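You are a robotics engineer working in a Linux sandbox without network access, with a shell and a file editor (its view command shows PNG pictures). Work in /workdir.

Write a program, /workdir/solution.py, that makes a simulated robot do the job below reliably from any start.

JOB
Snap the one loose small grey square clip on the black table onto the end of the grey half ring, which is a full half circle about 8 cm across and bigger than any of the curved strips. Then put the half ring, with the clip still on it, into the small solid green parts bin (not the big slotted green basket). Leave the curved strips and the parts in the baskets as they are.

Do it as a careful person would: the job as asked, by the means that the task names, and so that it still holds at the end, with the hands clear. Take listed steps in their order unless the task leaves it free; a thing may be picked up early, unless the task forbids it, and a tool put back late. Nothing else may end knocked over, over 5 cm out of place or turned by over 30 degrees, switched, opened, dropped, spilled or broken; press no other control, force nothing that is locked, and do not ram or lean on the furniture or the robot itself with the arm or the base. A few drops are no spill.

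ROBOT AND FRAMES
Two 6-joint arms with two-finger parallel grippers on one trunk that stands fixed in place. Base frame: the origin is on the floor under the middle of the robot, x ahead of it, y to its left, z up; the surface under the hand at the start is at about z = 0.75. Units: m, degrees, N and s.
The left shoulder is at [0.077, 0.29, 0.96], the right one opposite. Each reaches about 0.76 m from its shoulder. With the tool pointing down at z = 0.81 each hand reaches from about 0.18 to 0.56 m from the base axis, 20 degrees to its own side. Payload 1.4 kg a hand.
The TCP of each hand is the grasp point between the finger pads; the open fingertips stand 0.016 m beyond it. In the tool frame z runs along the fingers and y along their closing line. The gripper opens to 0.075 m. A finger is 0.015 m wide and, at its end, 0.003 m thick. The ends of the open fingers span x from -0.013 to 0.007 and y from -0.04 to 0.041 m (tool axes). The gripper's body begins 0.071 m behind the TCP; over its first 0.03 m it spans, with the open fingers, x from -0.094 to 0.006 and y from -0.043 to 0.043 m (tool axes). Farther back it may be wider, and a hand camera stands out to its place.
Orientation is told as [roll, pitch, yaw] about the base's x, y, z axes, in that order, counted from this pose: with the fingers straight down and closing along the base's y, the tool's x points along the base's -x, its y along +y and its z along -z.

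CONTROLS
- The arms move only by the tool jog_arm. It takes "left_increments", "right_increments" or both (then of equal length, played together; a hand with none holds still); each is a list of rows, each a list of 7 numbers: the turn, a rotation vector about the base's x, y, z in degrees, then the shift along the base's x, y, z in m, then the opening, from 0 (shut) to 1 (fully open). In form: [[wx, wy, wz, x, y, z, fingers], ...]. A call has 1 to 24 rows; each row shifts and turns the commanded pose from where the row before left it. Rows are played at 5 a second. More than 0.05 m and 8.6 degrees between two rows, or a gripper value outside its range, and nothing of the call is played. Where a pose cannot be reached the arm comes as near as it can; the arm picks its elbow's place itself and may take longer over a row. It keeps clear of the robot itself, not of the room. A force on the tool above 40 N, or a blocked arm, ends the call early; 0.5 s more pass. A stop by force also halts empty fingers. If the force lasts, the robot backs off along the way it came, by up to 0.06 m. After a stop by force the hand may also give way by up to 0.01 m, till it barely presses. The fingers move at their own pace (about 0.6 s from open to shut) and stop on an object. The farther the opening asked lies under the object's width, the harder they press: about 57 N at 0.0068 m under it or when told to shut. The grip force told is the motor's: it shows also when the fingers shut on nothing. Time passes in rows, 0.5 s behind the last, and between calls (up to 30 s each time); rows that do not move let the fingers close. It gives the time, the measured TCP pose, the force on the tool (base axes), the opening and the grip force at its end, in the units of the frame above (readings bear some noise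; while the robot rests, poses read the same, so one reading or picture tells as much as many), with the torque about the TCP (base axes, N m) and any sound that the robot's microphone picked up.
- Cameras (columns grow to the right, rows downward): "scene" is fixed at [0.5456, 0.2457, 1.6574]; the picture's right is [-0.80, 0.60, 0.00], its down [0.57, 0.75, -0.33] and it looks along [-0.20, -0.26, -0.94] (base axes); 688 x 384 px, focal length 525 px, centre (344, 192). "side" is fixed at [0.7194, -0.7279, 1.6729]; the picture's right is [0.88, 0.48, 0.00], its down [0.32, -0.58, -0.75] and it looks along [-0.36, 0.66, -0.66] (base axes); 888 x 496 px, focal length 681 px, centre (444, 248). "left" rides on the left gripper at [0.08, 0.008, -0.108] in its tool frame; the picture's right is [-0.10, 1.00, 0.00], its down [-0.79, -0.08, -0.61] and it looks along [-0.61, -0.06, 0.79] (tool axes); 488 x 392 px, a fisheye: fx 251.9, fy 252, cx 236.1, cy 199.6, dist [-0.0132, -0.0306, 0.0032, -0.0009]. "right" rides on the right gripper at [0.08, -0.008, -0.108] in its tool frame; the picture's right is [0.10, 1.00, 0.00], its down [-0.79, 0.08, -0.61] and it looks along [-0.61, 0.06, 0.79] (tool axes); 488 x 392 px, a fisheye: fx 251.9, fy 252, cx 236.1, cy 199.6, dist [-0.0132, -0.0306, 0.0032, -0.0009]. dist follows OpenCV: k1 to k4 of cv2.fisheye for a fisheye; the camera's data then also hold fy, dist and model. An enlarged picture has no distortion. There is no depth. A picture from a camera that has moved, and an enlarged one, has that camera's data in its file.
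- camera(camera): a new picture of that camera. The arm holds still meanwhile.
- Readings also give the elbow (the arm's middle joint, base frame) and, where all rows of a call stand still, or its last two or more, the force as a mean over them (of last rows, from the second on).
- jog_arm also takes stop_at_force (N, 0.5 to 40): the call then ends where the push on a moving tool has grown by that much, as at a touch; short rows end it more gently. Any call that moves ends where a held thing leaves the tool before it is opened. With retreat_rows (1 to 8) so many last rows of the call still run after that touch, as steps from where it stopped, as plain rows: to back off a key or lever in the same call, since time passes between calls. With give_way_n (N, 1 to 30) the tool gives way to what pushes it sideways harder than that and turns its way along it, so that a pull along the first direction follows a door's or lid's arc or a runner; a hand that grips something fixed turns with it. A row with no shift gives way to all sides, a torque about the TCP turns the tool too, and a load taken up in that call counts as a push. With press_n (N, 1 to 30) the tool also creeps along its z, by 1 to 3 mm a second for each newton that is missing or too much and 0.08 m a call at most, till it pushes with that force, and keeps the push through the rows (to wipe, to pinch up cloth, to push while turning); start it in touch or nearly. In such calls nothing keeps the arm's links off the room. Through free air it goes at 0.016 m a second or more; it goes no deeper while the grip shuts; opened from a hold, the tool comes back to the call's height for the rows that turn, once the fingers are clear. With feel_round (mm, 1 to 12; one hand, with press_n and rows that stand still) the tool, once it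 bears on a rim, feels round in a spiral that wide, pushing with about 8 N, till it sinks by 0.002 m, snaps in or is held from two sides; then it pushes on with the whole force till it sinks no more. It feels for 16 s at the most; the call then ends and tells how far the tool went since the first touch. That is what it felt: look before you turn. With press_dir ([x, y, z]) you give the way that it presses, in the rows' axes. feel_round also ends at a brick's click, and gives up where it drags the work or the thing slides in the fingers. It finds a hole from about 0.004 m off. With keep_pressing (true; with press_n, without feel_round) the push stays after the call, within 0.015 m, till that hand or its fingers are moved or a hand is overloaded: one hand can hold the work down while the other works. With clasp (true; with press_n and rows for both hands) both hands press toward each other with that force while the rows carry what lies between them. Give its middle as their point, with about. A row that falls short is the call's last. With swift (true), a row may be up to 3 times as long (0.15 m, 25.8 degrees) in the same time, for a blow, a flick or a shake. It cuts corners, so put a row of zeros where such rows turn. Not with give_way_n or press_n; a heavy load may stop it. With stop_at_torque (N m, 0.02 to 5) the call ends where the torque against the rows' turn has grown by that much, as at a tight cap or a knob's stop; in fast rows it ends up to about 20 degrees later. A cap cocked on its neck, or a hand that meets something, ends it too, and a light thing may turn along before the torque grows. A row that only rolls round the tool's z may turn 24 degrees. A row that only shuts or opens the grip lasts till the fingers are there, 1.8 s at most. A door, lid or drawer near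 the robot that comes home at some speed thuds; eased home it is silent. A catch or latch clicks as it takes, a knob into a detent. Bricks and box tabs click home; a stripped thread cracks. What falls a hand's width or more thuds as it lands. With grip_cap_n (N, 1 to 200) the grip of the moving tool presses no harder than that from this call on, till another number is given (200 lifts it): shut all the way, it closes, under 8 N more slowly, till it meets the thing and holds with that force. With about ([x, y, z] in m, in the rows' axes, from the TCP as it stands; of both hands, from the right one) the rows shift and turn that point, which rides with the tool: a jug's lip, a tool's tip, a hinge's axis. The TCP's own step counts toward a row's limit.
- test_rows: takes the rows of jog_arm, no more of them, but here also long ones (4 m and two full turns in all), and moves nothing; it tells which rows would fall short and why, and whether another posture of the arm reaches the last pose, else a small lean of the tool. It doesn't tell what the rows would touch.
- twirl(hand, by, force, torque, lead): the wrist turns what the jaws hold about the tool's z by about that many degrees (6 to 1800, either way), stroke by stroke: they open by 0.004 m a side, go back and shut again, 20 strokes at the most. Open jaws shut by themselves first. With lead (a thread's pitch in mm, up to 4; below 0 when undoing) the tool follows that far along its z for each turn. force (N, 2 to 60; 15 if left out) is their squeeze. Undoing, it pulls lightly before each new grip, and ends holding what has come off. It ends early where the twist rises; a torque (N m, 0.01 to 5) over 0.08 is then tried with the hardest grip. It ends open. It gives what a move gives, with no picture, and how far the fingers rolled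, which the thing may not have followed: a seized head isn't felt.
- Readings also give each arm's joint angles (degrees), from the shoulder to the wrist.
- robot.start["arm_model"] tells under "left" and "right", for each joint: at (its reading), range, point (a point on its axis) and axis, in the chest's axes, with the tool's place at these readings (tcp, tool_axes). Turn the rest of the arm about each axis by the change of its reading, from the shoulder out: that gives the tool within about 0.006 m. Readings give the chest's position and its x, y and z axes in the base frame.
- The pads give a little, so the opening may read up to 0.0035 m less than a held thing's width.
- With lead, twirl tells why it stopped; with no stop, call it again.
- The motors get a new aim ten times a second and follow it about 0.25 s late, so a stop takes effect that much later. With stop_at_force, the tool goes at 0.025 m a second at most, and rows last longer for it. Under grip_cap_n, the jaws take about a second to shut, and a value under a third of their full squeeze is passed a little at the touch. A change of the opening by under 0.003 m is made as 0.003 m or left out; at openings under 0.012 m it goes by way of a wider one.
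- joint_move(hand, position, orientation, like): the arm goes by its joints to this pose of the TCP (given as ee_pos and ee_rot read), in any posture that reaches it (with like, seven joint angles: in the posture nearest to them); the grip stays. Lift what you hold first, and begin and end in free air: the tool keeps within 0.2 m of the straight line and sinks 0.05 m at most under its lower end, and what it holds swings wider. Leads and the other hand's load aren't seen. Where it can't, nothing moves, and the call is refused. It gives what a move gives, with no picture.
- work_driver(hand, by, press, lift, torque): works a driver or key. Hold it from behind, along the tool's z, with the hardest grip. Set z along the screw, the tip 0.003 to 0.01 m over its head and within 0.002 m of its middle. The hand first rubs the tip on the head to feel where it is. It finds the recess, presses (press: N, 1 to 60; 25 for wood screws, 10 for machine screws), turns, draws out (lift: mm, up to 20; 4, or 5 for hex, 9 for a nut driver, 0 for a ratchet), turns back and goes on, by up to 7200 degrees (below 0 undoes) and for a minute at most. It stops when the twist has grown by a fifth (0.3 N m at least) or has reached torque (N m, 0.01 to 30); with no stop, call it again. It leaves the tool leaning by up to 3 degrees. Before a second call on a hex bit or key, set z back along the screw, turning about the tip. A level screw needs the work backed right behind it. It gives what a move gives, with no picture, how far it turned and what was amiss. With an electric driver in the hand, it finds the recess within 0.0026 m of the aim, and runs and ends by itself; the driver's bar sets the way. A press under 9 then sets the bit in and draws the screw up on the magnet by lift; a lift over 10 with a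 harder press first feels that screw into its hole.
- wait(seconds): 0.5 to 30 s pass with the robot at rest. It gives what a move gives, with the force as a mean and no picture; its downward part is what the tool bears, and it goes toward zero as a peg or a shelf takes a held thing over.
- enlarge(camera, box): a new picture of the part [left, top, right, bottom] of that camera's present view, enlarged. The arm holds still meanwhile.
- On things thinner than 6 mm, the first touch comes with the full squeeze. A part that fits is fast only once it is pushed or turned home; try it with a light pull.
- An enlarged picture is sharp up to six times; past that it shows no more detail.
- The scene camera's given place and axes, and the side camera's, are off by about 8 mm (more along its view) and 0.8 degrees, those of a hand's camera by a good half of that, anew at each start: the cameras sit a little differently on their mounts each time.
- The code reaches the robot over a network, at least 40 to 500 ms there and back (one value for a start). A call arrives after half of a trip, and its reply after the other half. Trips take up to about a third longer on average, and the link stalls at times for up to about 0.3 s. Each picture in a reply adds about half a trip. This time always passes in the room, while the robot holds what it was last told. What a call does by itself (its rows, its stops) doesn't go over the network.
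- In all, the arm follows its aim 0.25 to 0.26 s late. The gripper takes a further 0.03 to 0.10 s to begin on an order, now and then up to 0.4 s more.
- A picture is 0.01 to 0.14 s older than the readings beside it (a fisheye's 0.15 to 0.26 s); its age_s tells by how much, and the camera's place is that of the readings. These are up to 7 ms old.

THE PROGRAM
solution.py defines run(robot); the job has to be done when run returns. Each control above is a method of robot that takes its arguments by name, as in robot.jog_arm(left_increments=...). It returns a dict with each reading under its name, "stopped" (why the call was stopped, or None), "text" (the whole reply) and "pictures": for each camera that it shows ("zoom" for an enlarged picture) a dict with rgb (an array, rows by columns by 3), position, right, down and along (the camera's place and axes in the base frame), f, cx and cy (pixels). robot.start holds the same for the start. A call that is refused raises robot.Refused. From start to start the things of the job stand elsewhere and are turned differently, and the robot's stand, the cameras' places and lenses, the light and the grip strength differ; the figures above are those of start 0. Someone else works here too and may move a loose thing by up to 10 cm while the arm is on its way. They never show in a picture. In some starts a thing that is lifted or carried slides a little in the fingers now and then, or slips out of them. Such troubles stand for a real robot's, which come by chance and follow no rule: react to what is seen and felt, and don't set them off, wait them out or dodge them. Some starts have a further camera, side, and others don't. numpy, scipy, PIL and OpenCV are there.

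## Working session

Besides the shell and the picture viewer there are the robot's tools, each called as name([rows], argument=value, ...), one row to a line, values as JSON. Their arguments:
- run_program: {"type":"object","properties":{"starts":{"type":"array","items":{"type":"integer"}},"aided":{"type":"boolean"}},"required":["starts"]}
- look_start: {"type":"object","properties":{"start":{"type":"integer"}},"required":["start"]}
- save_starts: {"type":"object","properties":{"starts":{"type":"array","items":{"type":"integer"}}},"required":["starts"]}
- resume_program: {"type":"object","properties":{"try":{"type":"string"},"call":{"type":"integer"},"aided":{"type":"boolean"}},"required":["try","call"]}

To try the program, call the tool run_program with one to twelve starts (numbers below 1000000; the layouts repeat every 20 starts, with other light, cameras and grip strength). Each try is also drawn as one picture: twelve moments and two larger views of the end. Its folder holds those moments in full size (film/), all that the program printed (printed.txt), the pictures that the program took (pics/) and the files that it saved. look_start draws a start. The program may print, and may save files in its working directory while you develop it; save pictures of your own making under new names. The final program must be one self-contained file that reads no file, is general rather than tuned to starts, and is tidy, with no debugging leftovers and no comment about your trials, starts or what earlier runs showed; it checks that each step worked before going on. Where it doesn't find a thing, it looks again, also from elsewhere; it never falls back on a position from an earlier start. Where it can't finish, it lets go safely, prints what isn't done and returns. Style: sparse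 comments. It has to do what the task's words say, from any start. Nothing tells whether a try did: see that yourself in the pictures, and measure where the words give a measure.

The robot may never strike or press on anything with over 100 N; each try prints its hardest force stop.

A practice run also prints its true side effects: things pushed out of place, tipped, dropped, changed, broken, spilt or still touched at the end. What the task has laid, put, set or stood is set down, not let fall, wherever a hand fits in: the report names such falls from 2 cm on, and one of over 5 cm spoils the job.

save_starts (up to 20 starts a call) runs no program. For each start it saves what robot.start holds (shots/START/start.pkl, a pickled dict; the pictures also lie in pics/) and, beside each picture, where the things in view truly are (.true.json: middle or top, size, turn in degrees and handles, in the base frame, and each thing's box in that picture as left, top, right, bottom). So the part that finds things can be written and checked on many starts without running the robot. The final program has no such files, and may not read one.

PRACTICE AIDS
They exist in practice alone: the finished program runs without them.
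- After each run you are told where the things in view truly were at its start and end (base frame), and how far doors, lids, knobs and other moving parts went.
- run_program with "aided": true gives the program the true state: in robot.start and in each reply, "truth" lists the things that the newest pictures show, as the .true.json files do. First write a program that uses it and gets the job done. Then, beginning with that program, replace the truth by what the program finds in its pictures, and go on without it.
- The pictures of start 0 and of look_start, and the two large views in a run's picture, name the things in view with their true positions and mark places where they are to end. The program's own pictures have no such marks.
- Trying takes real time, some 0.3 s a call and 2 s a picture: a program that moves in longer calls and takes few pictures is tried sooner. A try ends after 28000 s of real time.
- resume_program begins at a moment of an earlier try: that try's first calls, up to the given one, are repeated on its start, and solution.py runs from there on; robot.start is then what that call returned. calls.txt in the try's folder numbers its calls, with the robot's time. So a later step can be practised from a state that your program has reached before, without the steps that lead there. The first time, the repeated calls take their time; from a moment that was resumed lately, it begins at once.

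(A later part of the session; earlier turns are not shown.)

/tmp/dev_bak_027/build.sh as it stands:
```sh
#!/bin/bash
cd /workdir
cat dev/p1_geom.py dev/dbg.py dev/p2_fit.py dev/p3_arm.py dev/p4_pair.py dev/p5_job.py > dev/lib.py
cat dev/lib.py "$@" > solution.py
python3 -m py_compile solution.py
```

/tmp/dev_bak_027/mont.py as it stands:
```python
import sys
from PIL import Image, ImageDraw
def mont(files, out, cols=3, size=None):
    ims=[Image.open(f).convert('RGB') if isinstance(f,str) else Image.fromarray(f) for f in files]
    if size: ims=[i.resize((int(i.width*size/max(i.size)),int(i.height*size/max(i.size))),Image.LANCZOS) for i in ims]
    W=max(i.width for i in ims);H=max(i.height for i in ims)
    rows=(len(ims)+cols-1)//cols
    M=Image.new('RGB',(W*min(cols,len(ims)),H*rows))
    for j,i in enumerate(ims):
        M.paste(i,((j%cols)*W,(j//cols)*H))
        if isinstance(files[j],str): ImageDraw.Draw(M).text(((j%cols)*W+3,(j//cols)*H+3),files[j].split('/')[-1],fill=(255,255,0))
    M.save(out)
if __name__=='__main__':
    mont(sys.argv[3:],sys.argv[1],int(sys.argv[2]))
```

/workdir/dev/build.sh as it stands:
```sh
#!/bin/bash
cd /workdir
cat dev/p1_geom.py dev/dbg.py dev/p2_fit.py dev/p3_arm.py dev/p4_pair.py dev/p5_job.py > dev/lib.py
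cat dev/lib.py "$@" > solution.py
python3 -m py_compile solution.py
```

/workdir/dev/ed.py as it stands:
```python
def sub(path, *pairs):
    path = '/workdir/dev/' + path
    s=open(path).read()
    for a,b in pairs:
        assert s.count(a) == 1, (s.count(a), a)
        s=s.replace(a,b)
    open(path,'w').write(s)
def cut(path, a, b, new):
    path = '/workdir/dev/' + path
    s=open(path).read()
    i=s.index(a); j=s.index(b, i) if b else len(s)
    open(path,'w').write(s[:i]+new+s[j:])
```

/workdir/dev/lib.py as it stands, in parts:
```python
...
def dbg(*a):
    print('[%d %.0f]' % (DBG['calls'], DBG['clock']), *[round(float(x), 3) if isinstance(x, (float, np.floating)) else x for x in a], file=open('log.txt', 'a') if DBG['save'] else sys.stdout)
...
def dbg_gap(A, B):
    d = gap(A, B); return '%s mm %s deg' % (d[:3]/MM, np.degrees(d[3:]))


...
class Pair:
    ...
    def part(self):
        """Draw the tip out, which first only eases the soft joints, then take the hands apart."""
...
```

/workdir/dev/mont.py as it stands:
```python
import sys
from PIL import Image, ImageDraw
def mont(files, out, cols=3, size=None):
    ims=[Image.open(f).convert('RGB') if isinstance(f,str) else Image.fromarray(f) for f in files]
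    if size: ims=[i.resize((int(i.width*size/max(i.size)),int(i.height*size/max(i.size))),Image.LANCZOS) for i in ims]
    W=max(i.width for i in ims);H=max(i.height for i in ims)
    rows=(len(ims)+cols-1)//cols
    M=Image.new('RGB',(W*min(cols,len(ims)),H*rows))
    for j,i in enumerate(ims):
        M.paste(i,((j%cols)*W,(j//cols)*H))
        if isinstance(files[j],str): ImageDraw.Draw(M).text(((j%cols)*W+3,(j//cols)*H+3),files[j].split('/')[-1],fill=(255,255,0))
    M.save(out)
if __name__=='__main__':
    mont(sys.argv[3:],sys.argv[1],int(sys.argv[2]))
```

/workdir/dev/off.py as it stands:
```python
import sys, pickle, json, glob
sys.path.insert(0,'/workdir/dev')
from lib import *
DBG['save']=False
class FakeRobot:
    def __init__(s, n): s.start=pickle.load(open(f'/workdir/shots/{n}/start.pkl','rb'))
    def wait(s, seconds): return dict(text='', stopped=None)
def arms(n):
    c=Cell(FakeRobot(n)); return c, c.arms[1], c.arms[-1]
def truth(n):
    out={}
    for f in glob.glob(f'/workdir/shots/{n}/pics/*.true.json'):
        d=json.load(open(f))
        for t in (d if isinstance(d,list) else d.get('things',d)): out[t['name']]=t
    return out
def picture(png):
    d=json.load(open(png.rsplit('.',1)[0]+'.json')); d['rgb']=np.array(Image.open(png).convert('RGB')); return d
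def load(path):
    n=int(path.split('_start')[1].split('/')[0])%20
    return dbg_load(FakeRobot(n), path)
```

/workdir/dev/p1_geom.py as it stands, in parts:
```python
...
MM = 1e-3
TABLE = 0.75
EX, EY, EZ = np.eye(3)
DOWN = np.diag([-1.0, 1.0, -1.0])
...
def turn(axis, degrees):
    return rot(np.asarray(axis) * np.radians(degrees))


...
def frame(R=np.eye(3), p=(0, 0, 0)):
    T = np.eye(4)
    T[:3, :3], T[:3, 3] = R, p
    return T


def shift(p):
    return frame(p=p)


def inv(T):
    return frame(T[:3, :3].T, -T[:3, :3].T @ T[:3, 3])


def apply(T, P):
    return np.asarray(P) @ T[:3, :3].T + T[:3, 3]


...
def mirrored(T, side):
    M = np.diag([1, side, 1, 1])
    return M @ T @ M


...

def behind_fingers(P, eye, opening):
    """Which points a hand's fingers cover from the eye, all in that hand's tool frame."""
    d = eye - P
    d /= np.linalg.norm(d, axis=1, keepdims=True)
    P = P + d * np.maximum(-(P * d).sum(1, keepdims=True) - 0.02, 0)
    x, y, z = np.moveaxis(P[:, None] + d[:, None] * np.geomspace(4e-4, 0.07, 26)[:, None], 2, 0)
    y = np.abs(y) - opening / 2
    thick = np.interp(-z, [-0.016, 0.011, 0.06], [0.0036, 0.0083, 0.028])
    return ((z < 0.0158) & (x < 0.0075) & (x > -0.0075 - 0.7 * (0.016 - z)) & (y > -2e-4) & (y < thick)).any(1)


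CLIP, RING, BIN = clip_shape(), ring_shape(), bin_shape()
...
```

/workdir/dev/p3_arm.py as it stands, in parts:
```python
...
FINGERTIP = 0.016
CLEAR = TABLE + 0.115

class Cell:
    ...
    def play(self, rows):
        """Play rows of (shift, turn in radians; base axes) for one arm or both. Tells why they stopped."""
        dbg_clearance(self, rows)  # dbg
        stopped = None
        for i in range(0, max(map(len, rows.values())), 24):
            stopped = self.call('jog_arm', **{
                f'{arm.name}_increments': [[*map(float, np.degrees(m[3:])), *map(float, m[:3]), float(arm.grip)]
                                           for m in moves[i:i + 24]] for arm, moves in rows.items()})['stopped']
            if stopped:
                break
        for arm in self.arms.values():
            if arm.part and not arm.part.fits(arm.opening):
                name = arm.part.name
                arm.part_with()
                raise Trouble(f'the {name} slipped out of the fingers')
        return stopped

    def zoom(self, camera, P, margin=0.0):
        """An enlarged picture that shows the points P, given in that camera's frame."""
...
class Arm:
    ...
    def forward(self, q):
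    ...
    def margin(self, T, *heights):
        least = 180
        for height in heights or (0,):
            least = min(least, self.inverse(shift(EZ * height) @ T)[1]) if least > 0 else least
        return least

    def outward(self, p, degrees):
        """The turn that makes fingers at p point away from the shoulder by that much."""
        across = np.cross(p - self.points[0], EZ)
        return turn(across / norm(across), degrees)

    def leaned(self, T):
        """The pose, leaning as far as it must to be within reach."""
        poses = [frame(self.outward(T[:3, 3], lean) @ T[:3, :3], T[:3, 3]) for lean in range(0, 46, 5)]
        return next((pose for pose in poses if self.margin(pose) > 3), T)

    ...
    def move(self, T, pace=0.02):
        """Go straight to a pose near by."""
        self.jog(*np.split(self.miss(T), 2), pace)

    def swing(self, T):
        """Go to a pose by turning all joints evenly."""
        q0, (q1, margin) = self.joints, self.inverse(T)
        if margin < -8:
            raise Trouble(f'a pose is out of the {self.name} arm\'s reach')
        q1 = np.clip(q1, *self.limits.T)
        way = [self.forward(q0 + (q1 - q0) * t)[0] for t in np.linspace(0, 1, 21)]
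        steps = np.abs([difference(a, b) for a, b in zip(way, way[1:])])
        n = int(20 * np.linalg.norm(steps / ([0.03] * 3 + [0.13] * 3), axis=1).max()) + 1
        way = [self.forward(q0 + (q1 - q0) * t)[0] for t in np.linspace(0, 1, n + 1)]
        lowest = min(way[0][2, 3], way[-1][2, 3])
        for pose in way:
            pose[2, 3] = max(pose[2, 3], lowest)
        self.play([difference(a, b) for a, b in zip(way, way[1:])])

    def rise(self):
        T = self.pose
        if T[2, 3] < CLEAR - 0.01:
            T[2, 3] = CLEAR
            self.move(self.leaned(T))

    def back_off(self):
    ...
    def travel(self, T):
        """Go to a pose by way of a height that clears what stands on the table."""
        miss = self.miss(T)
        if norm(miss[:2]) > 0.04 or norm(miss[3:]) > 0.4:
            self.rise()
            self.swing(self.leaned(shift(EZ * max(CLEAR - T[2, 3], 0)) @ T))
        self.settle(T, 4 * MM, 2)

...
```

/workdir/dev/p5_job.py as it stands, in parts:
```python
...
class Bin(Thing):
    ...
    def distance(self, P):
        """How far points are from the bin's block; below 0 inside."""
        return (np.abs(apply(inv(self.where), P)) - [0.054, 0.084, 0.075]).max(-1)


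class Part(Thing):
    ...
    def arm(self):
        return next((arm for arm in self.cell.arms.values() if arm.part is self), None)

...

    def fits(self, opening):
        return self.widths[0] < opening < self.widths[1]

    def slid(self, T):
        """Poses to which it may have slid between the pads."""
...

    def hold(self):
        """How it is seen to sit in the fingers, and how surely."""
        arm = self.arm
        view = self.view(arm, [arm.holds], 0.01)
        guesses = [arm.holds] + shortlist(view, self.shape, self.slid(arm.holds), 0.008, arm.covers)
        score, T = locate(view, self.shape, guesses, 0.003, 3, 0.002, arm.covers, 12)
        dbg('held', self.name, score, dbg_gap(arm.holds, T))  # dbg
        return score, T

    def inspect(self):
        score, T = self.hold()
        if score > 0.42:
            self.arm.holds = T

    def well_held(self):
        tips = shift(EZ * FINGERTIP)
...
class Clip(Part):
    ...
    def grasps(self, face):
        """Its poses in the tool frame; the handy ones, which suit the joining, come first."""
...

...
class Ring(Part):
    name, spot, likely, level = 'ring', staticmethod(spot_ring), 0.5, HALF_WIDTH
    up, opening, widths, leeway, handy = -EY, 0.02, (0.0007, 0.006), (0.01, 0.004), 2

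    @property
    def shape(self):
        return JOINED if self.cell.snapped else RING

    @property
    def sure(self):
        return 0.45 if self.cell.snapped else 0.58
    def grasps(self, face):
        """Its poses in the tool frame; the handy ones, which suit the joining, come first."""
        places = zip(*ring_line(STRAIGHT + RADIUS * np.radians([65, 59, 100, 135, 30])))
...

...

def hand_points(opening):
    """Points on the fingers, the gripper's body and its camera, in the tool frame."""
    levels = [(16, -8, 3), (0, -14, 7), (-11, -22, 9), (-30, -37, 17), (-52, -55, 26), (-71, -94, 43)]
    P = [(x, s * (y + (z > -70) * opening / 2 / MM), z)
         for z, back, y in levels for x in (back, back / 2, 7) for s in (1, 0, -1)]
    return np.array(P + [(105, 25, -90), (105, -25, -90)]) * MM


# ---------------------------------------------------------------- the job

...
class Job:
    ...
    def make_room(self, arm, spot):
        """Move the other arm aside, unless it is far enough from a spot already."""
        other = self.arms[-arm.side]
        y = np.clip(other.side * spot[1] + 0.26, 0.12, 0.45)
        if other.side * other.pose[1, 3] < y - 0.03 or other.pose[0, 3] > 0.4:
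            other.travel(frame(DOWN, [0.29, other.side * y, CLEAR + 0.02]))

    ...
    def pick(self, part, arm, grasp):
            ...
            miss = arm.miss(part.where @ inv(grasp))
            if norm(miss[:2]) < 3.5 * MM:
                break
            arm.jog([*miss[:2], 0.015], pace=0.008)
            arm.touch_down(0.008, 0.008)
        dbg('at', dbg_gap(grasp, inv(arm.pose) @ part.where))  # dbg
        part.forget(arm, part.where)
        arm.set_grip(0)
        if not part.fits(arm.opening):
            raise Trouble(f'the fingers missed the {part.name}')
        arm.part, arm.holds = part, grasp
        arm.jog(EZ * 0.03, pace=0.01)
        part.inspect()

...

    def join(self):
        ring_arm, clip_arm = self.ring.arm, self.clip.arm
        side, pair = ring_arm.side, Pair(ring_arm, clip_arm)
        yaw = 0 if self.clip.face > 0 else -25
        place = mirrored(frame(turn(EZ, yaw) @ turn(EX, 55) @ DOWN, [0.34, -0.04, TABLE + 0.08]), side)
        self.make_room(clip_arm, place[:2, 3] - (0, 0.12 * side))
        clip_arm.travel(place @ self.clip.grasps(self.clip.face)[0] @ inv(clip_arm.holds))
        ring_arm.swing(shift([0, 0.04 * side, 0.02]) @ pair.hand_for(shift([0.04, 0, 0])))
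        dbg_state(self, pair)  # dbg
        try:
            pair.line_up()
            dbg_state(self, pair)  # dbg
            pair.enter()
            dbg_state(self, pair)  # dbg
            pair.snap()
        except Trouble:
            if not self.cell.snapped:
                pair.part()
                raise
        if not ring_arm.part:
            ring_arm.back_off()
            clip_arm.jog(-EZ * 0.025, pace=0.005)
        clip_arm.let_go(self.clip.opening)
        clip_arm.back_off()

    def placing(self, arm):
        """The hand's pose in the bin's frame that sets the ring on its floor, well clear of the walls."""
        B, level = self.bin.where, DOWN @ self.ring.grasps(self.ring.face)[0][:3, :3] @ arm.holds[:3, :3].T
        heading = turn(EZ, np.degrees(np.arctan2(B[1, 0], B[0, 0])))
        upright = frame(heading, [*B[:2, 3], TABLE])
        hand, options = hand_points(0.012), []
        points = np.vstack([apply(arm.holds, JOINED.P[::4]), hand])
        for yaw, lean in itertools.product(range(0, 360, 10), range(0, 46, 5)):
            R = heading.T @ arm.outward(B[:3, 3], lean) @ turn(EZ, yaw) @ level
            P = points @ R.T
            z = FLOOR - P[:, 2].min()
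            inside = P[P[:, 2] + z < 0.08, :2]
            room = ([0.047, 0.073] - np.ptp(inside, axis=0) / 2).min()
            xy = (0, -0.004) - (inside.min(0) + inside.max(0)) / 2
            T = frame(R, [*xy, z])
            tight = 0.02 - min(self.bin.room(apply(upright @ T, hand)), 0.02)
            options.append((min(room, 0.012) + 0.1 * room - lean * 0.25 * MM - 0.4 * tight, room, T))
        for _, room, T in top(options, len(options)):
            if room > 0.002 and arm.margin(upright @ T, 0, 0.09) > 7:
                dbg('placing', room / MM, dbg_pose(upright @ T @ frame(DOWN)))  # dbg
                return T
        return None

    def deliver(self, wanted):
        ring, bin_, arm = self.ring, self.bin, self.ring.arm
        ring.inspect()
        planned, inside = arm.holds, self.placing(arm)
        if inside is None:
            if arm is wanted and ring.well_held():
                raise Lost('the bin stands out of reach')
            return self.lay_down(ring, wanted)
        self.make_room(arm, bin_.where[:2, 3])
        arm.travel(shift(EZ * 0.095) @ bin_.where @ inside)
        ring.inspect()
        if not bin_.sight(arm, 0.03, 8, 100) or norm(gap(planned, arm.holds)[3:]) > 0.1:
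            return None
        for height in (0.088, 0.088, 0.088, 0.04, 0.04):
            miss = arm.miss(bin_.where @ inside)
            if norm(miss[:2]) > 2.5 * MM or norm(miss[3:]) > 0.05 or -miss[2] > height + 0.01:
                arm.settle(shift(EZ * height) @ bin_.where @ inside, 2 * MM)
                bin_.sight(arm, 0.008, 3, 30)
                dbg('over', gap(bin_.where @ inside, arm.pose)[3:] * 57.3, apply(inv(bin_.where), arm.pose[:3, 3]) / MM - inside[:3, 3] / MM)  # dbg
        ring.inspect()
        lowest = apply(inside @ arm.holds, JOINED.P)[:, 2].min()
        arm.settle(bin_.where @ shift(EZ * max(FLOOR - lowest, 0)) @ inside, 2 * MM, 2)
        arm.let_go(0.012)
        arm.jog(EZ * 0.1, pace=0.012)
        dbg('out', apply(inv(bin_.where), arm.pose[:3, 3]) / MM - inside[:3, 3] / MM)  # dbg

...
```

```bash
cd /workdir; awk '/press/{f=1} f' runs/035_start21/log.txt | cut -c1-150; echo; grep -vE "pair|mouth|posts|slide|touch|over " runs/035_start28/log.txt | cut -c1-140 | tail -90
```

```text
[120 158] press 16 True
[122 162] CLEAR ['right'] 7 hands 1@0 (1..68) table 61 bin 194 [array([ 0.34, -0.04,  0.83])] [array([ 0.34, -0.11,  0.87])]
[124 164] held ring 0.618 [-0.21  0.62  0.34] mm [-0.02 -0.27 -0.27] deg
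[124 164] placing 10.958 [504.53 309.14 776.62] mm [  9.44  -8.48 104.05] deg
[125 167] CLEAR ['left'] 28 hands 56@0 (56..326) table 66 bin 11 [array([ 0.31, -0.01,  0.86])] [array([0.5 , 0.31, 0.87])]
[127 174] TROUBLE the ring slipped out of the fingers
[128 176] TEXT heard: thud
[132 181] clip on 0.298
[132 181] search ring 2 0.708 [456.84 347.75 760.94] mm [-85.86  20.93 -19.75] deg
[132 181] posts 309 0.094
[136 186] search bin 3 0.913 [489.09 311.11 751.62] mm [  0.43   0.04 113.9 ] deg
[136 186] posts 318 0.125
[136 186] in bin [46.53 12.86  3.21] mm [ -36.15  101.86 -105.21] deg [11.11 16.35  1.85]

[3 3] calibrate left 0.841 [ 4.14  1.27 -7.63] mm [0.26 0.36 0.09] deg
[6 7] calibrate right 0.867 [-5.36  0.5   7.19] mm [-0.11  0.43 -0.4 ] deg
[12 13] search bin 2 0.663 [503.18 169.11 751.4 ] mm [ -1.24   2.16 162.74] deg
[20 24] search clip 2 0.897 [ 375.46 -166.97  756.13] mm [ -1.06  -2.58 177.48] deg
[27 34] clip on -0.41
[27 34] search ring 1 0.921 [366.15 -43.85 755.9 ] mm [-68.51 -70.38  68.39] deg
[34 49] sight ring 0.905 [-12.6   -5.05  -0.84] mm [ 1.1  -3.02  3.38] deg
[39 53] sight ring 0.806 [ 0.28 -0.85 -0.47] mm [-0.23  0.11  0.21] deg
[42 56] sight ring 0.793 [ 1.06  0.7  -0.12] mm [ 0.16  0.12 -0.21] deg
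[45 58] sight ring 0.796 [-0.1   0.28 -1.12] mm [-0.03 -0.29  0.01] deg
[48 60] sight ring 0.797 [1.31 0.42 0.39] mm [ 0.49  0.66 -0.38] deg
[54 65] sight ring 0.81 [ 0.31  0.66 -0.01] mm [-0.    0.11  0.05] deg
[54 65] at [3.53 0.39 2.04] mm [ 0.78  0.72 -0.55] deg
[57 69] held ring 0.74 [ 0.93 -0.71  1.39] mm [-0.3   0.81  0.63] deg
[64 82] sight clip 0.871 [ 2.82 -0.8   2.01] mm [ 0.01 -0.25  0.31] deg
[66 83] sight clip 0.899 [-0.09  0.68 -0.21] mm [ 0.47 -0.04 -0.18] deg
[71 87] sight clip 0.889 [ 0.22 -0.46  0.43] mm [-0.11  0.05  0.05] deg
[79 94] sight clip 0.875 [ 0.25  0.21 -1.24] mm [ 0.13 -0.06 -0.11] deg
[84 99] sight clip 0.865 [-0.67  1.64  0.14] mm [-0.17  0.08 -0.1 ] deg
[84 99] at [0.1  2.03 1.33] mm [ 0.05 -0.57 -0.25] deg
[87 102] held clip 0.744 [0.31 0.17 1.41] mm [-0.39 -0.79  0.04] deg
[92 112] held ring 0.789 [-1.31  4.41 -2.34] mm [-6.68 -3.38 -2.18] deg
[92 112] CLEAR ['left'] 3 hands 26@2 (33..26) table 35 bin 90 [array([0.26, 0.04, 0.84])] [array([ 0.26, -0.01,  0.82])]
[95 115] held clip 0.749 [-0.02 -0.01  0.01] mm [-0.04 -0.01  0.08] deg
[96 115] held ring 0.712 [-0.32  0.51  0.4 ] mm [ 0.56 -0.42 -0.54] deg
[116 132] attempt 6.895 2.189 0.216 error [ 0.53  0.24 -1.  ] aside -0.5
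[123 138] held clip 0.739 [ 0.02 -0.01  0.13] mm [-0.02  0.11  0.03] deg
[124 138] held ring 0.757 [-0.82  3.26 -0.63] mm [-1.52 -2.13 -1.99] deg
[130 148] CLEAR ['left'] 7 hands 39@0 (39..82) table 52 bin 80 [array([ 0.29, -0.  ,  0.81])] [array([0.28, 0.06, 0.87])]
[132 152] TROUBLE the ring slipped out of the fingers
[139 162] clip on -0.353
[139 162] search ring 1 0.907 [295.27 -38.94 758.98] mm [80.07 46.13 44.39] deg
[142 169] held clip 0.748 [0.22 0.04 0.26] mm [ 0.11 -0.08 -0.04] deg
[145 175] held clip 0.712 [-0.07  0.02 -0.1 ] mm [ 0.36  0.06 -0.19] deg
[159 192] search clip 2 0.795 [310.21  67.15 755.97] mm [ -2.3   -4.09 153.75] deg
[164 203] sight ring 0.915 [12.67  3.05 -9.56] mm [ 1.28 -2.79  2.89] deg
[169 208] sight ring 0.869 [-0.39  0.6   0.26] mm [ 0.33 -0.19 -0.17] deg
[174 212] sight ring 0.866 [ 0.13 -0.53  1.02] mm [-0.33  0.49  0.28] deg
[176 213] sight ring 0.873 [0.06 0.13 0.14] mm [ 0.04 -0.12 -0.09] deg
[182 218] sight ring 0.819 [-0.44 -0.27 -0.79] mm [ 0.22 -0.42 -0.3 ] deg
[187 223] sight ring 0.865 [ 0.47 -0.35  0.06] mm [-0.23  0.52  0.3 ] deg
[187 223] at [1.49 0.45 0.  ] mm [-0.24  0.   -0.08] deg
[190 227] held ring 0.851 [1.51 1.38 1.51] mm [ 0.49  1.68 -1.27] deg
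[197 238] sight clip 0.832 [2.59 0.24 3.21] mm [ 4.61 -0.42 -0.48] deg
[200 240] sight clip 0.848 [-0.55 -1.75  0.03] mm [ 0.28 -0.23  0.15] deg
[205 244] sight clip 0.874 [0.46 0.74 0.08] mm [ 0.27 -0.07 -0.15] deg
[212 250] sight clip 0.852 [-0.05 -0.08 -0.59] mm [ 0.23 -0.05 -0.09] deg
[212 250] at [ 3.51 -0.2   1.34] mm [ 0.22 -0.92  0.04] deg
[215 254] held clip 0.777 [ 3.45 -0.11  1.11] mm [ 0.55 -0.96  0.28] deg
[220 264] held ring 0.744 [-0.76 -3.74 -1.58] mm [ 5.26 -2.16  2.19] deg
[220 264] CLEAR ['right'] 3 hands 26@2 (36..26) table 34 bin 101 [array([ 0.26, -0.04,  0.84])] [array([0.27, 0.01, 0.82])]
[225 269] held clip 0.607 [ 0.09 -0.05  0.13] mm [ 0.08 -0.17 -0.23] deg
[226 269] held ring 0.725 [-0.58 -1.23  0.77] mm [-0.63 -0.56  0.59] deg
[247 286] held clip 0.67 [-0.03  0.05 -0.14] mm [ 0.38  0.13 -0.12] deg
[248 286] held ring 0.776 [-1.57 -3.56 -0.37] mm [ 2.15 -2.9   1.99] deg
[250 286] attempt 7.016 -4.848 -1.62 error [-0.18 -0.34  0.42] aside 0.5
[259 297] attempt 3.608 -0.032 -0.408 error [-1.84 -0.14 -0.  ] aside 0.8
[272 309] TEXT heard: snap
[272 309] press 16 True
[274 312] CLEAR ['left'] 7 hands 3@0 (3..71) table 63 bin 14 [array([0.34, 0.04, 0.83])] [array([0.34, 0.11, 0.88])]
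[276 315] held ring 0.685 [-0.36 -1.26  1.2 ] mm [-0.6  -0.24  0.73] deg
[278 321] held ring 0.668 [-0.14 -0.29  0.04] mm [ 0.05 -0.12  0.13] deg
[283 328] held ring 0.658 [ 0.11  0.12 -0.28] mm [0.19 0.07 0.04] deg
[284 330] TROUBLE the ring slipped out of the fingers
[291 338] clip on 0.688
[291 338] search ring 2 0.816 [379.68  -8.09 761.48] mm [ 32.59 101.   107.76] deg
[295 346] search bin 3 0.824 [499.77 189.86 759.03] mm [  0.45  -3.36 160.15] deg
[302 362] sight ring 0.757 [ -3.56   9.36 -11.86] mm [ 3.31  3.37 -1.49] deg
[305 365] sight ring 0.878 [ 0.55 -0.26 -0.25] mm [-0.03  0.32  0.3 ] deg
[310 368] sight ring 0.868 [-0.24  0.13  0.06] mm [-0.08 -0.05 -0.2 ] deg
[318 375] sight ring 0.867 [ 0.36 -0.95 -0.07] mm [0.05 0.13 0.2 ] deg
[323 380] sight ring 0.827 [-0.44  0.4   1.1 ] mm [ 0.   -0.19 -0.33] deg
[323 380] at [-1.3   0.78  0.98] mm [-0.21 -0.04  0.07] deg
[326 383] held ring 0.665 [-0.19  1.18  0.96] mm [ 1.04 -1.47 -1.31] deg
[327 383] held ring 0.653 [-0.05 -0.33  0.04] mm [-0.04  0.04  0.29] deg
[327 383] placing 14.237 [523.01 203.2  778.24] mm [   4.26   -6.02 -108.47] deg
[331 393] held ring 0.776 [-2.96 -8.11 -3.63] mm [ 9.12 -6.92  4.62] deg
[332 393] sight bin 0.645 [-4.78 18.48  5.92] mm [3.77 0.19 2.28] deg
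[333 393] held ring 0.76 [-0.07 -0.16  0.08] mm [-0.02 -0.03  0.04] deg
[333 393] placing 17.089 [514.2  176.1  779.79] mm [  -6.51  -11.63 -111.52] deg
[336 399] held ring 0.745 [ 0.02 -0.01 -0.04] mm [0.03 0.02 0.06] deg
[337 399] sight bin 0.65 [-2.25  2.68 -5.12] mm [1.89 2.24 1.45] deg
[338 403] TROUBLE the ring slipped out of the fingers
[339 406] CLEAR ['left'] 16 hands 330@3 (337..351) table 92 bin 18 [array([0.51, 0.17, 0.86])] [array([0.46, 0.16, 0.92])]
[343 410] clip on 0.625
[343 410] search ring 1 0.69 [467.24 143.01 765.16] mm [85.08  1.9  -2.1 ] deg
[347 415] search bin 3 0.665 [508.2  170.87 746.79] mm [ -2.65   4.51 162.29] deg
[347 415] in bin [25.43 39.21  2.6 ] mm [  22.33 -117.04 -121.46] deg [9.49 7.44 0.22]
```

```bash
cd /workdir; cp solution.py /tmp/solution_035.py; grep -E "^ *12[4-9] " runs/035_start21/calls.txt; grep -E "^ *(13[0-3]|28[2-5]|33[6-9]) " runs/035_start28/calls.txt | paste - - - -; cd dev; cat > r.py <<'E'


def run(robot):
    print({k: v for k, v in robot.start.items() if 'opening' in k or 'finger' in k or k == 'stopped'})
    for k in range(2):
        r = robot.wait(seconds=1.0)
        print(r['left_opening'], r['left_finger_force'], r['right_opening'], [l for l in r['text'].split('\n') if 'heard' in l])
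        robot.enlarge(camera='left', box=[130, 130, 350, 350]); robot.enlarge(camera='right', box=[130, 130, 350, 350])
E
./build.sh dev/r.py
```

```text
124 164.2 s enlarge
125 166.6 s jog_arm
126 172.2 s jog_arm
127 173.7 s jog_arm
128 175.7 s jog_arm
129 179.5 s jog_arm
130 147.6 s jog_arm	131 149.7 s jog_arm	132 151.8 s jog_arm	133 153.6 s jog_arm
282 328.3 s jog_arm	283 328.5 s enlarge	284 330.2 s jog_arm	285 332.1 s jog_arm
336 399.2 s enlarge	337 400.2 s enlarge	338 402.9 s jog_arm	339 405.6 s jog_arm
```

resume_program(try="runs/035_start21", call=127)

```text
start 21: the program ran to its end; ended at 179 s after 6 calls; force stops 0; side effects: half ring is still touched; picture: runs/036_start21/film.png
truly, at the start (base frame, m): half ring middle [0.402, 0.025, 0.754], turned -103.0 degrees; green spare bin middle [0.489, 0.311, 0.787], turned 112.0 degrees; grey clip middle [0.377, -0.12, 0.752], turned -90.0 degrees; counter key middle [0.429, -0.24, 0.808], slid to -0.0 (shut 0.0, open 0.006); tally counter middle [0.425, -0.24, 0.773], turned -90.0 degrees; reset knob middle [0.427, -0.269, 0.78], turned to -0.0 degrees (shut 0.0, open 360.0)
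truly, at the end (base frame, m): half ring middle [0.485, 0.297, 0.868], turned -61.0 degrees; green spare bin middle [0.489, 0.311, 0.787], turned 112.0 degrees; grey clip middle [0.469, 0.332, 0.866], turned -48.0 degrees; counter key middle [0.429, -0.24, 0.808], slid to -0.0 (shut 0.0, open 0.006); tally counter middle [0.425, -0.24, 0.773], turned -90.0 degrees; reset knob middle [0.427, -0.269, 0.78], turned to -0.0 degrees (shut 0.0, open 360.0); long curved strip middle [0.729, 0.21, 0.765], turned 91.0 degrees; curved strip middle [0.727, 0.196, 0.76], turned 69.0 degrees; white sachet middle [0.753, 0.292, 0.754]; short curved strip middle [0.722, 0.168, 0.756], turned 145.0 degrees; short curved strip middle [0.754, 0.236, 0.757], turned 77.0 degrees; curved strip middle [0.744, 0.182, 0.757], turned -173.0 degrees; short curved strip middle [0.754, 0.193, 0.755], turned -31.0 degrees; short curved strip middle [0.774, 0.259, 0.754], turned -131.0 degrees; curved strip middle [0.682, 0.091, 0.751], turned -147.0 degrees; curved strip middle [0.769, 0.23, 0.76], turned -75.0 degrees
truly, parts that move: counter key slides from 0 (shut) to 6 (open) mm: -0 at the start, -0 to -0 on the way, -0 at the end; reset knob turns from 0 (shut) to 360 (open) degrees: -0 at the start, -0 to -0 on the way, -0 at the end; parts scale tare button slides from 0 (shut) to 2 (open) mm: -0 at the start, -0 to -0 on the way, -0 at the end
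{'stopped': None, 'left_opening': 0.0005, 'left_finger_force': 55.5, 'right_opening': 0.0305, 'right_finger_force': 0.1}
0.0005 55.5 0.0305 []
0.0005 54.8 0.0305 []
```

```bash
cd /workdir; python3 - <<'E'
import sys,glob; sys.path.insert(0,'dev')
from mont import mont
fs=sorted(glob.glob('runs/036_start21/pics/*zoom.png'))
mont([sorted(glob.glob('runs/035_start21/f*_c124_*'))[-1],fs[-2]],'/tmp/m.png',2,640)
E
grep -rh "opening" runs/0[01]*/printed.txt 2>/dev/null | head -5
```

```text
left_opening: 0.075
right_opening: 0.075
left_opening: 0.075
right_opening: 0.075
left_opening: 0.075
```

View /tmp/m.png

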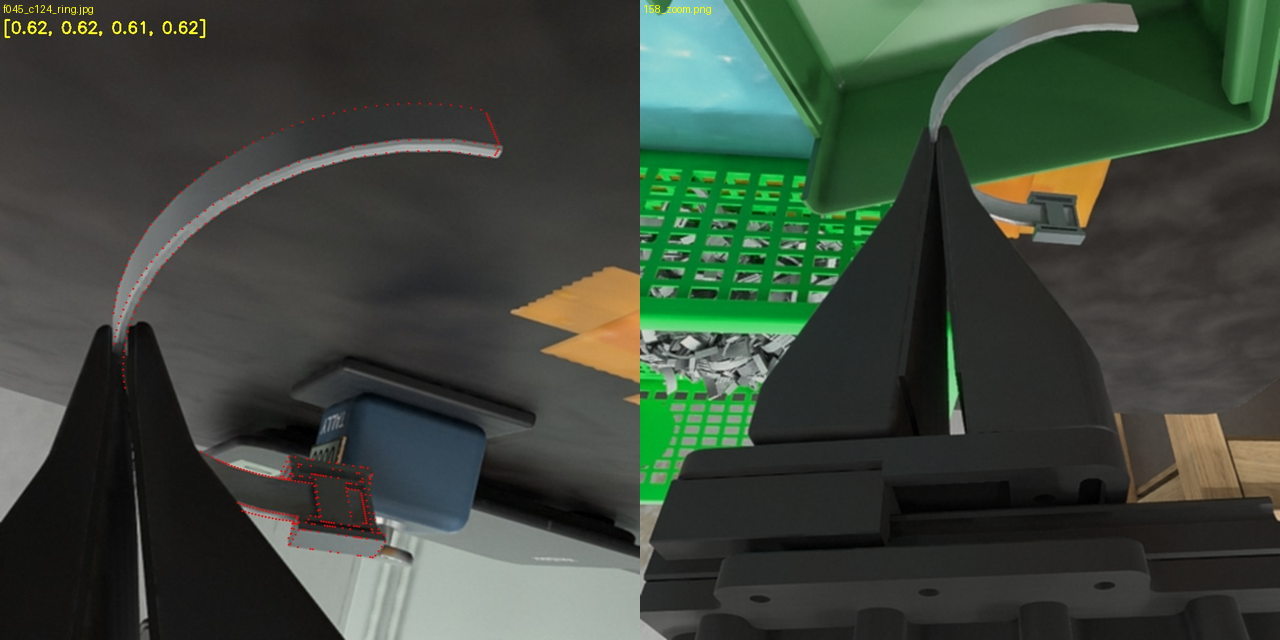

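```bash
cd /workdir/dev; cat > r.py <<'E'


def run(robot):
    show = lambda r: print(r['left_opening'], r['left_finger_force'], r['right_opening'], r['right_finger_force'], r['stopped'], [l for l in r['text'].split('\n') if 'heard' in l])
    show(robot.start)
    r = robot.wait(seconds=1.0); show(r)
    robot.enlarge(camera='left', box=[110, 90, 390, 370]); robot.enlarge(camera='right', box=[110, 90, 390, 370])
    empty = [s for s in ('left', 'right') if r[s + '_opening'] > 0.02]
    for s in empty:
        for k in range(3):
            show(robot.jog_arm(**{s + '_increments': [[0, 0, 0, 0, 0, 0.003, 0]] * 5}))
E
./build.sh dev/r.py
```

```text
(no output)
```

resume_program(try="runs/035_start28", call=132)

```text
start 28: the program ran to its end; ended at 154 s after 3 calls; force stops 0; side effects: half ring is still touched; clip is still touched; picture: runs/037_start28/film.png
truly, at the start (base frame, m): half ring middle [0.402, -0.025, 0.754], turned -103.0 degrees; green spare bin middle [0.502, 0.174, 0.787], turned 162.0 degrees; grey clip middle [0.377, -0.17, 0.752], turned -90.0 degrees; counter key middle [0.429, -0.29, 0.808], slid to -0.0 (shut 0.0, open 0.006); tally counter middle [0.425, -0.29, 0.773], turned -90.0 degrees; reset knob middle [0.427, -0.319, 0.78], turned to -0.0 degrees (shut 0.0, open 360.0)
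truly, at the end (base frame, m): half ring middle [0.306, 0.059, 0.841], turned -90.0 degrees; green spare bin middle [0.502, 0.174, 0.787], turned 162.0 degrees; grey clip middle [0.331, -0.094, 0.852], turned -89.0 degrees; counter key middle [0.429, -0.29, 0.808], slid to -0.0 (shut 0.0, open 0.006); tally counter middle [0.425, -0.29, 0.773], turned -90.0 degrees; reset knob middle [0.427, -0.319, 0.78], turned to -0.0 degrees (shut 0.0, open 360.0); small screwdriver middle [0.666, -0.235, 0.757], turned -140.0 degrees; curved strip middle [0.682, 0.041, 0.751], turned -147.0 degrees; parts scale middle [0.5, -0.468, 0.759], turned -90.0 degrees; parts scale tare button middle [0.414, -0.523, 0.769], slid to -0.0 (shut 0.0, open 0.002); short curved strip middle [0.748, -0.028, 0.751], turned 18.0 degrees; curved strip middle [0.744, 0.004, 0.76], turned 150.0 degrees; short curved strip middle [0.767, -0.103, 0.758], turned -168.0 degrees; curved strip middle [0.766, -0.038, 0.755], turned 27.0 degrees
truly, parts that move: counter key slides from 0 (shut) to 6 (open) mm: -0 at the start, -0 to -0 on the way, -0 at the end; reset knob turns from 0 (shut) to 360 (open) degrees: -0 at the start, -0 to -0 on the way, -0 at the end; parts scale tare button slides from 0 (shut) to 2 (open) mm: -0 at the start, -0 to -0 on the way, -0 at the end
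0.0002 55.0 0.0134 55.4 None []
0.0002 54.9 0.0134 55.4 None []
```

resume_program(try="runs/035_start28", call=284)

```text
start 28: the program ran to its end; ended at 337 s after 6 calls; force stops 0; side effects: half ring is still touched; picture: runs/038_start28/film.png
truly, at the start (base frame, m): half ring middle [0.402, -0.025, 0.754], turned -103.0 degrees; green spare bin middle [0.502, 0.174, 0.787], turned 162.0 degrees; grey clip middle [0.377, -0.17, 0.752], turned -90.0 degrees; counter key middle [0.429, -0.29, 0.808], slid to -0.0 (shut 0.0, open 0.006); tally counter middle [0.425, -0.29, 0.773], turned -90.0 degrees; reset knob middle [0.427, -0.319, 0.78], turned to -0.0 degrees (shut 0.0, open 360.0)
truly, at the end (base frame, m): half ring middle [0.344, -0.027, 0.777], turned 90.0 degrees; green spare bin middle [0.503, 0.174, 0.788], turned 162.0 degrees; grey clip middle [0.287, 0.116, 0.752], turned 76.0 degrees; tally counter middle [0.425, -0.29, 0.773], turned -90.0 degrees; counter key middle [0.429, -0.29, 0.808], slid to -0.0 (shut 0.0, open 0.006); reset knob middle [0.427, -0.319, 0.78], turned to -0.0 degrees (shut 0.0, open 360.0); curved strip middle [0.682, 0.041, 0.751], turned -147.0 degrees; short curved strip middle [0.722, 0.118, 0.756], turned 145.0 degrees; short curved strip middle [0.729, 0.083, 0.754], turned 159.0 degrees; curved strip middle [0.744, 0.004, 0.76], turned 150.0 degrees; small screwdriver middle [0.666, -0.235, 0.757], turned -140.0 degrees; long curved strip middle [0.737, 0.059, 0.767], turned 125.0 degrees; short curved strip middle [0.743, 0.043, 0.756], turned -37.0 degrees; short curved strip middle [0.745, 0.025, 0.756], turned -32.0 degrees; short curved strip middle [0.748, -0.028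, 0.751], turned 18.0 degrees; short curved strip middle [0.751, 0.052, 0.764], turned -99.0 degrees
truly, parts that move: counter key slides from 0 (shut) to 6 (open) mm: -0 at the start, -0 to -0 on the way, -0 at the end; reset knob turns from 0 (shut) to 360 (open) degrees: -0 at the start, -0 to -0 on the way, -0 at the end; parts scale tare button slides from 0 (shut) to 2 (open) mm: -0 at the start, -0 to -0 on the way, -0 at the end
0.0304 0.0 0.001 55.4 None []
0.0304 0.0 0.001 54.9 None []
0.0 38.6 0.001 54.6 None []
0.0 38.6 0.001 55.1 None []
0.0 39.0 0.001 55.5 None []
```

resume_program(try="runs/035_start28", call=338)

```text
start 28: the program ran to its end; ended at 410 s after 6 calls; force stops 0; side effects: half ring is still touched; picture: runs/039_start28/film.png
truly, at the start (base frame, m): half ring middle [0.402, -0.025, 0.754], turned -103.0 degrees; green spare bin middle [0.502, 0.174, 0.787], turned 162.0 degrees; grey clip middle [0.377, -0.17, 0.752], turned -90.0 degrees; counter key middle [0.429, -0.29, 0.808], slid to -0.0 (shut 0.0, open 0.006); tally counter middle [0.425, -0.29, 0.773], turned -90.0 degrees; reset knob middle [0.427, -0.319, 0.78], turned to -0.0 degrees (shut 0.0, open 360.0)
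truly, at the end (base frame, m): half ring middle [0.49, 0.185, 0.839], turned 155.0 degrees; green spare bin middle [0.503, 0.174, 0.788], turned 162.0 degrees; counter key middle [0.429, -0.29, 0.808], slid to -0.0 (shut 0.0, open 0.006); reset knob middle [0.427, -0.319, 0.78], turned to -0.0 degrees (shut 0.0, open 360.0); tally counter middle [0.425, -0.29, 0.773], turned -90.0 degrees; curved strip middle [0.682, 0.041, 0.751], turned -147.0 degrees; long curved strip middle [0.729, 0.16, 0.765], turned 91.0 degrees; curved strip middle [0.727, 0.146, 0.76], turned 69.0 degrees; short curved strip middle [0.722, 0.118, 0.756], turned 145.0 degrees; grey clip middle [0.287, 0.116, 0.752], turned 76.0 degrees; curved strip middle [0.744, 0.132, 0.757], turned -173.0 degrees; short curved strip middle [0.729, 0.083, 0.754], turned 159.0 degrees; short curved strip middle [0.754, 0.186, 0.757], turned 77.0 degrees; curved strip middle [0.751, 0.127, 0.762], turned -126.0 degrees; curved strip middle [0.741, 0.1, 0.754], turned -151.0 degrees; white sachet middle [0.753, 0.242, 0.754]
truly, parts that move: counter key slides from 0 (shut) to 6 (open) mm: -0 at the start, -0 to -0 on the way, -0 at the end; reset knob turns from 0 (shut) to 360 (open) degrees: -0 at the start, -0 to -0 on the way, -0 at the end; parts scale tare button slides from 0 (shut) to 2 (open) mm: -0 at the start, -0 to -0 on the way, -0 at the end
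0.0005 53.5 0.075 0.2 None []
0.0005 53.4 0.075 0.1 None []
0.0005 53.7 0.0 42.1 None []
0.0005 53.5 0.0 42.5 None []
0.0005 53.4 0.0 42.5 None []
```

```bash
cd /workdir/dev; python3 - <<'E'
from ed import *
hp='''def hand_points(opening):
    """Points on the fingers, the gripper's body and its camera, in the tool frame."""
    levels = [(16, -8, 3), (0, -14, 7), (-11, -22, 9), (-30, -37, 17), (-52, -55, 26), (-71, -94, 43)]
    P = [(x, s * (y + (z > -70) * opening / 2 / MM), z)
         for z, back, y in levels for x in (back, back / 2, 7) for s in (1, 0, -1)]
    return np.array(P + [(105, 25, -90), (105, -25, -90)]) * MM


'''
sub('p5_job.py',(hp,''))
sub('p1_geom.py',("def behind_fingers(",hp+"def behind_fingers("))
sub('p3_arm.py',
("CLEAR = TABLE + 0.115","CLEAR = TABLE + 0.1"),
("""            if arm.part and not arm.part.fits(arm.opening):
""","""            # The pads give, so a thin part may still be there when the fingers read shut.
            if arm.part and arm.opening < arm.part.widths[0] and not arm.part.inspect():
"""),
("""    def outward(self, p, degrees):""","""    def extent(self, T):
        \"\"\"Points of the hand and of what it holds, were the tool at that pose.\"\"\"
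        held = [apply(self.holds, self.part.shape.P[::8])] if self.part else []
        return apply(T, np.vstack([hand_points(self.opening), *held]))

    def raised(self, T, level):
        \"\"\"The pose, raised as far as it must be to keep all of the hand and its part above a level.\"\"\"
        return shift(EZ * max(level - self.extent(T)[:, 2].min(), 0)) @ T

    def outward(self, p, degrees):"""),
("""        way = [self.forward(q0 + (q1 - q0) * t)[0] for t in np.linspace(0, 1, n + 1)]
        lowest = min(way[0][2, 3], way[-1][2, 3])
        for pose in way:
            pose[2, 3] = max(pose[2, 3], lowest)
""","""        lowest = min(self.extent(pose)[:, 2].min() for pose in (way[0], way[-1]))
        way = [self.raised(self.forward(q0 + (q1 - q0) * t)[0], lowest) for t in np.linspace(0, 1, n + 1)]
"""),
("""        T = self.pose
        if T[2, 3] < CLEAR - 0.01:
            T[2, 3] = CLEAR
            self.move(self.leaned(T))
""","""        if self.extent(self.pose)[:, 2].min() < CLEAR - 0.01:
            self.move(self.leaned(self.raised(self.pose, CLEAR + 0.005)))
"""),
("self.swing(self.leaned(shift(EZ * max(CLEAR - T[2, 3], 0)) @ T))","self.swing(self.leaned(self.raised(T, CLEAR)))"),
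)
sub('p5_job.py',
("""    def fits(self, opening):
        return self.widths[0] < opening < self.widths[1]

""",""),
("""    def hold(self):
        \"\"\"How it is seen to sit in the fingers, and how surely.\"\"\"
""","""    def inspect(self):
        \"\"\"See how it sits in the fingers now; tells if it is there.\"\"\"
"""),
("""        return score, T

    def inspect(self):
        score, T = self.hold()
        if score > 0.42:
            self.arm.holds = T
""","""        if score > 0.42:
            arm.holds = T
        return score > 0.42
"""),
("dbg('held', self.name, score, dbg_gap(arm.holds, T))","dbg('held', self.name, score, dbg_gap(arm.holds, T), 'opening', arm.opening / MM)"),
("if not part.fits(arm.opening):","if not part.widths[0] < arm.opening < part.widths[1]:"),
("(0.0007, 0.006)","(0.00015, 0.006)"),
("[0.29, other.side * y, CLEAR + 0.02]","[0.29, other.side * y, CLEAR + 0.035]"),
("""        yaw = 0 if self.clip.face > 0 else -25
        place = mirrored(frame(turn(EZ, yaw) @ turn(EX, 55) @ DOWN, [0.34, -0.04, TABLE + 0.08]), side)
        self.make_room(clip_arm, place[:2, 3] - (0, 0.12 * side))
        clip_arm.travel(place @ self.clip.grasps(self.clip.face)[0] @ inv(clip_arm.holds))
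""","""        place = self.meeting_place(ring_arm, clip_arm)
        self.make_room(clip_arm, place[:2, 3] - (0, 0.12 * side))
        clip_arm.travel(place @ inv(clip_arm.holds))
"""),
("""    def join(self):
""","""    def meeting_place(self, ring_arm, clip_arm):
        \"\"\"The clip's pose for the joining: where both cameras see its mouth, low but clear of the bin.\"\"\"
        lean = turn(EZ, 0 if self.clip.face > 0 else -25) @ turn(EX, 55)
        for height in (0.08, 0.1, 0.12, 0.14):
            hand = mirrored(frame(lean @ DOWN, [0.34, -0.04, TABLE + height]), ring_arm.side)
            place = hand @ self.clip.grasps(self.clip.face)[0]
            P = np.vstack([arm.extent(place @ inv(arm.holds)) for arm in (ring_arm, clip_arm)])
            if self.bin.distance(P).min() > 0.025:
                break
        dbg('meeting', height)  # dbg
        return place

    def join(self):
"""),
("arm.travel(shift(EZ * 0.095) @ bin_.where @ inside)","arm.travel(shift(EZ * 0.1) @ bin_.where @ inside)"),
("arm.margin(upright @ T, 0, 0.09) > 7","arm.margin(upright @ T, 0, 0.1) > 7"),
)
E
./build.sh; cat > t23.py <<'E'
from off import *
job,pair=load('035_start20/'+sorted([os.path.basename(f) for f in glob.glob('/workdir/runs/035_start20/state*')],key=lambda f:int(f[5:-4]))[1])
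R,C=job.ring.arm,job.clip.arm
for face,yaw in ((1,0),(-1,-25)):
  for h in (0.08,0.1,0.12,0.14):
    hand=frame(turn(EZ,yaw)@turn(EX,55)@DOWN,[0.34,-0.04,TABLE+h]); place=hand@job.clip.grasps(face)[0]
    G=job.ring.grasps(face)[0]
    print(face,h,round(C.margin(hand)),[round(R.margin(place@shift([x,0,0])@inv(G))) for x in (0,0.04)], 'lowest', round(apply(place,RING.P)[:,2].min()-TABLE,3))
E
python3 t23.py
```

```text
1 0.08 38 [56, 48] lowest 0.031
1 0.1 38 [57, 50] lowest 0.051
1 0.12 38 [59, 52] lowest 0.071
1 0.14 38 [62, 54] lowest 0.091
-1 0.08 30 [42, 41] lowest 0.069
-1 0.1 31 [42, 41] lowest 0.089
-1 0.12 32 [42, 41] lowest 0.109
-1 0.14 33 [42, 41] lowest 0.129
```

```bash
cd /workdir; ls; ls dev; wc -l solution.py dev/p*.py; cat dev/build.sh
```

```text
__pycache__
dev
pics
runs
shots
solution.py
start0
base.py
build.sh
crop.py
dbg.py
e1.py
e2.py
e3.py
e4.py
e5.py
e6.py
e7.py
ed.py
kin.py
lib.py
mont.py
off.py
p1_geom.py
p2_fit.py
p3_arm.py
p4_pair.py
p5_job.py
r.py
r2.py
sum.sh
t1.py
t10.py
t11.py
t12.py
t13.py
t14.py
t15.py
t16.py
t17.py
t18.py
t19.py
t2.py
t20.py
t21.py
t22.py
t23.py
t3.py
t4.py
t5.py
t6.py
t7.py
t8.py
t9.py
vis.py
  1543 solution.py
   236 dev/p1_geom.py
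   271 dev/p2_fit.py
   254 dev/p3_arm.py
   212 dev/p4_pair.py
   473 dev/p5_job.py
  2989 total
#!/bin/bash
cd /workdir
cat dev/p1_geom.py dev/dbg.py dev/p2_fit.py dev/p3_arm.py dev/p4_pair.py dev/p5_job.py > dev/lib.py
cat dev/lib.py "$@" > solution.py
python3 -m py_compile solution.py
```

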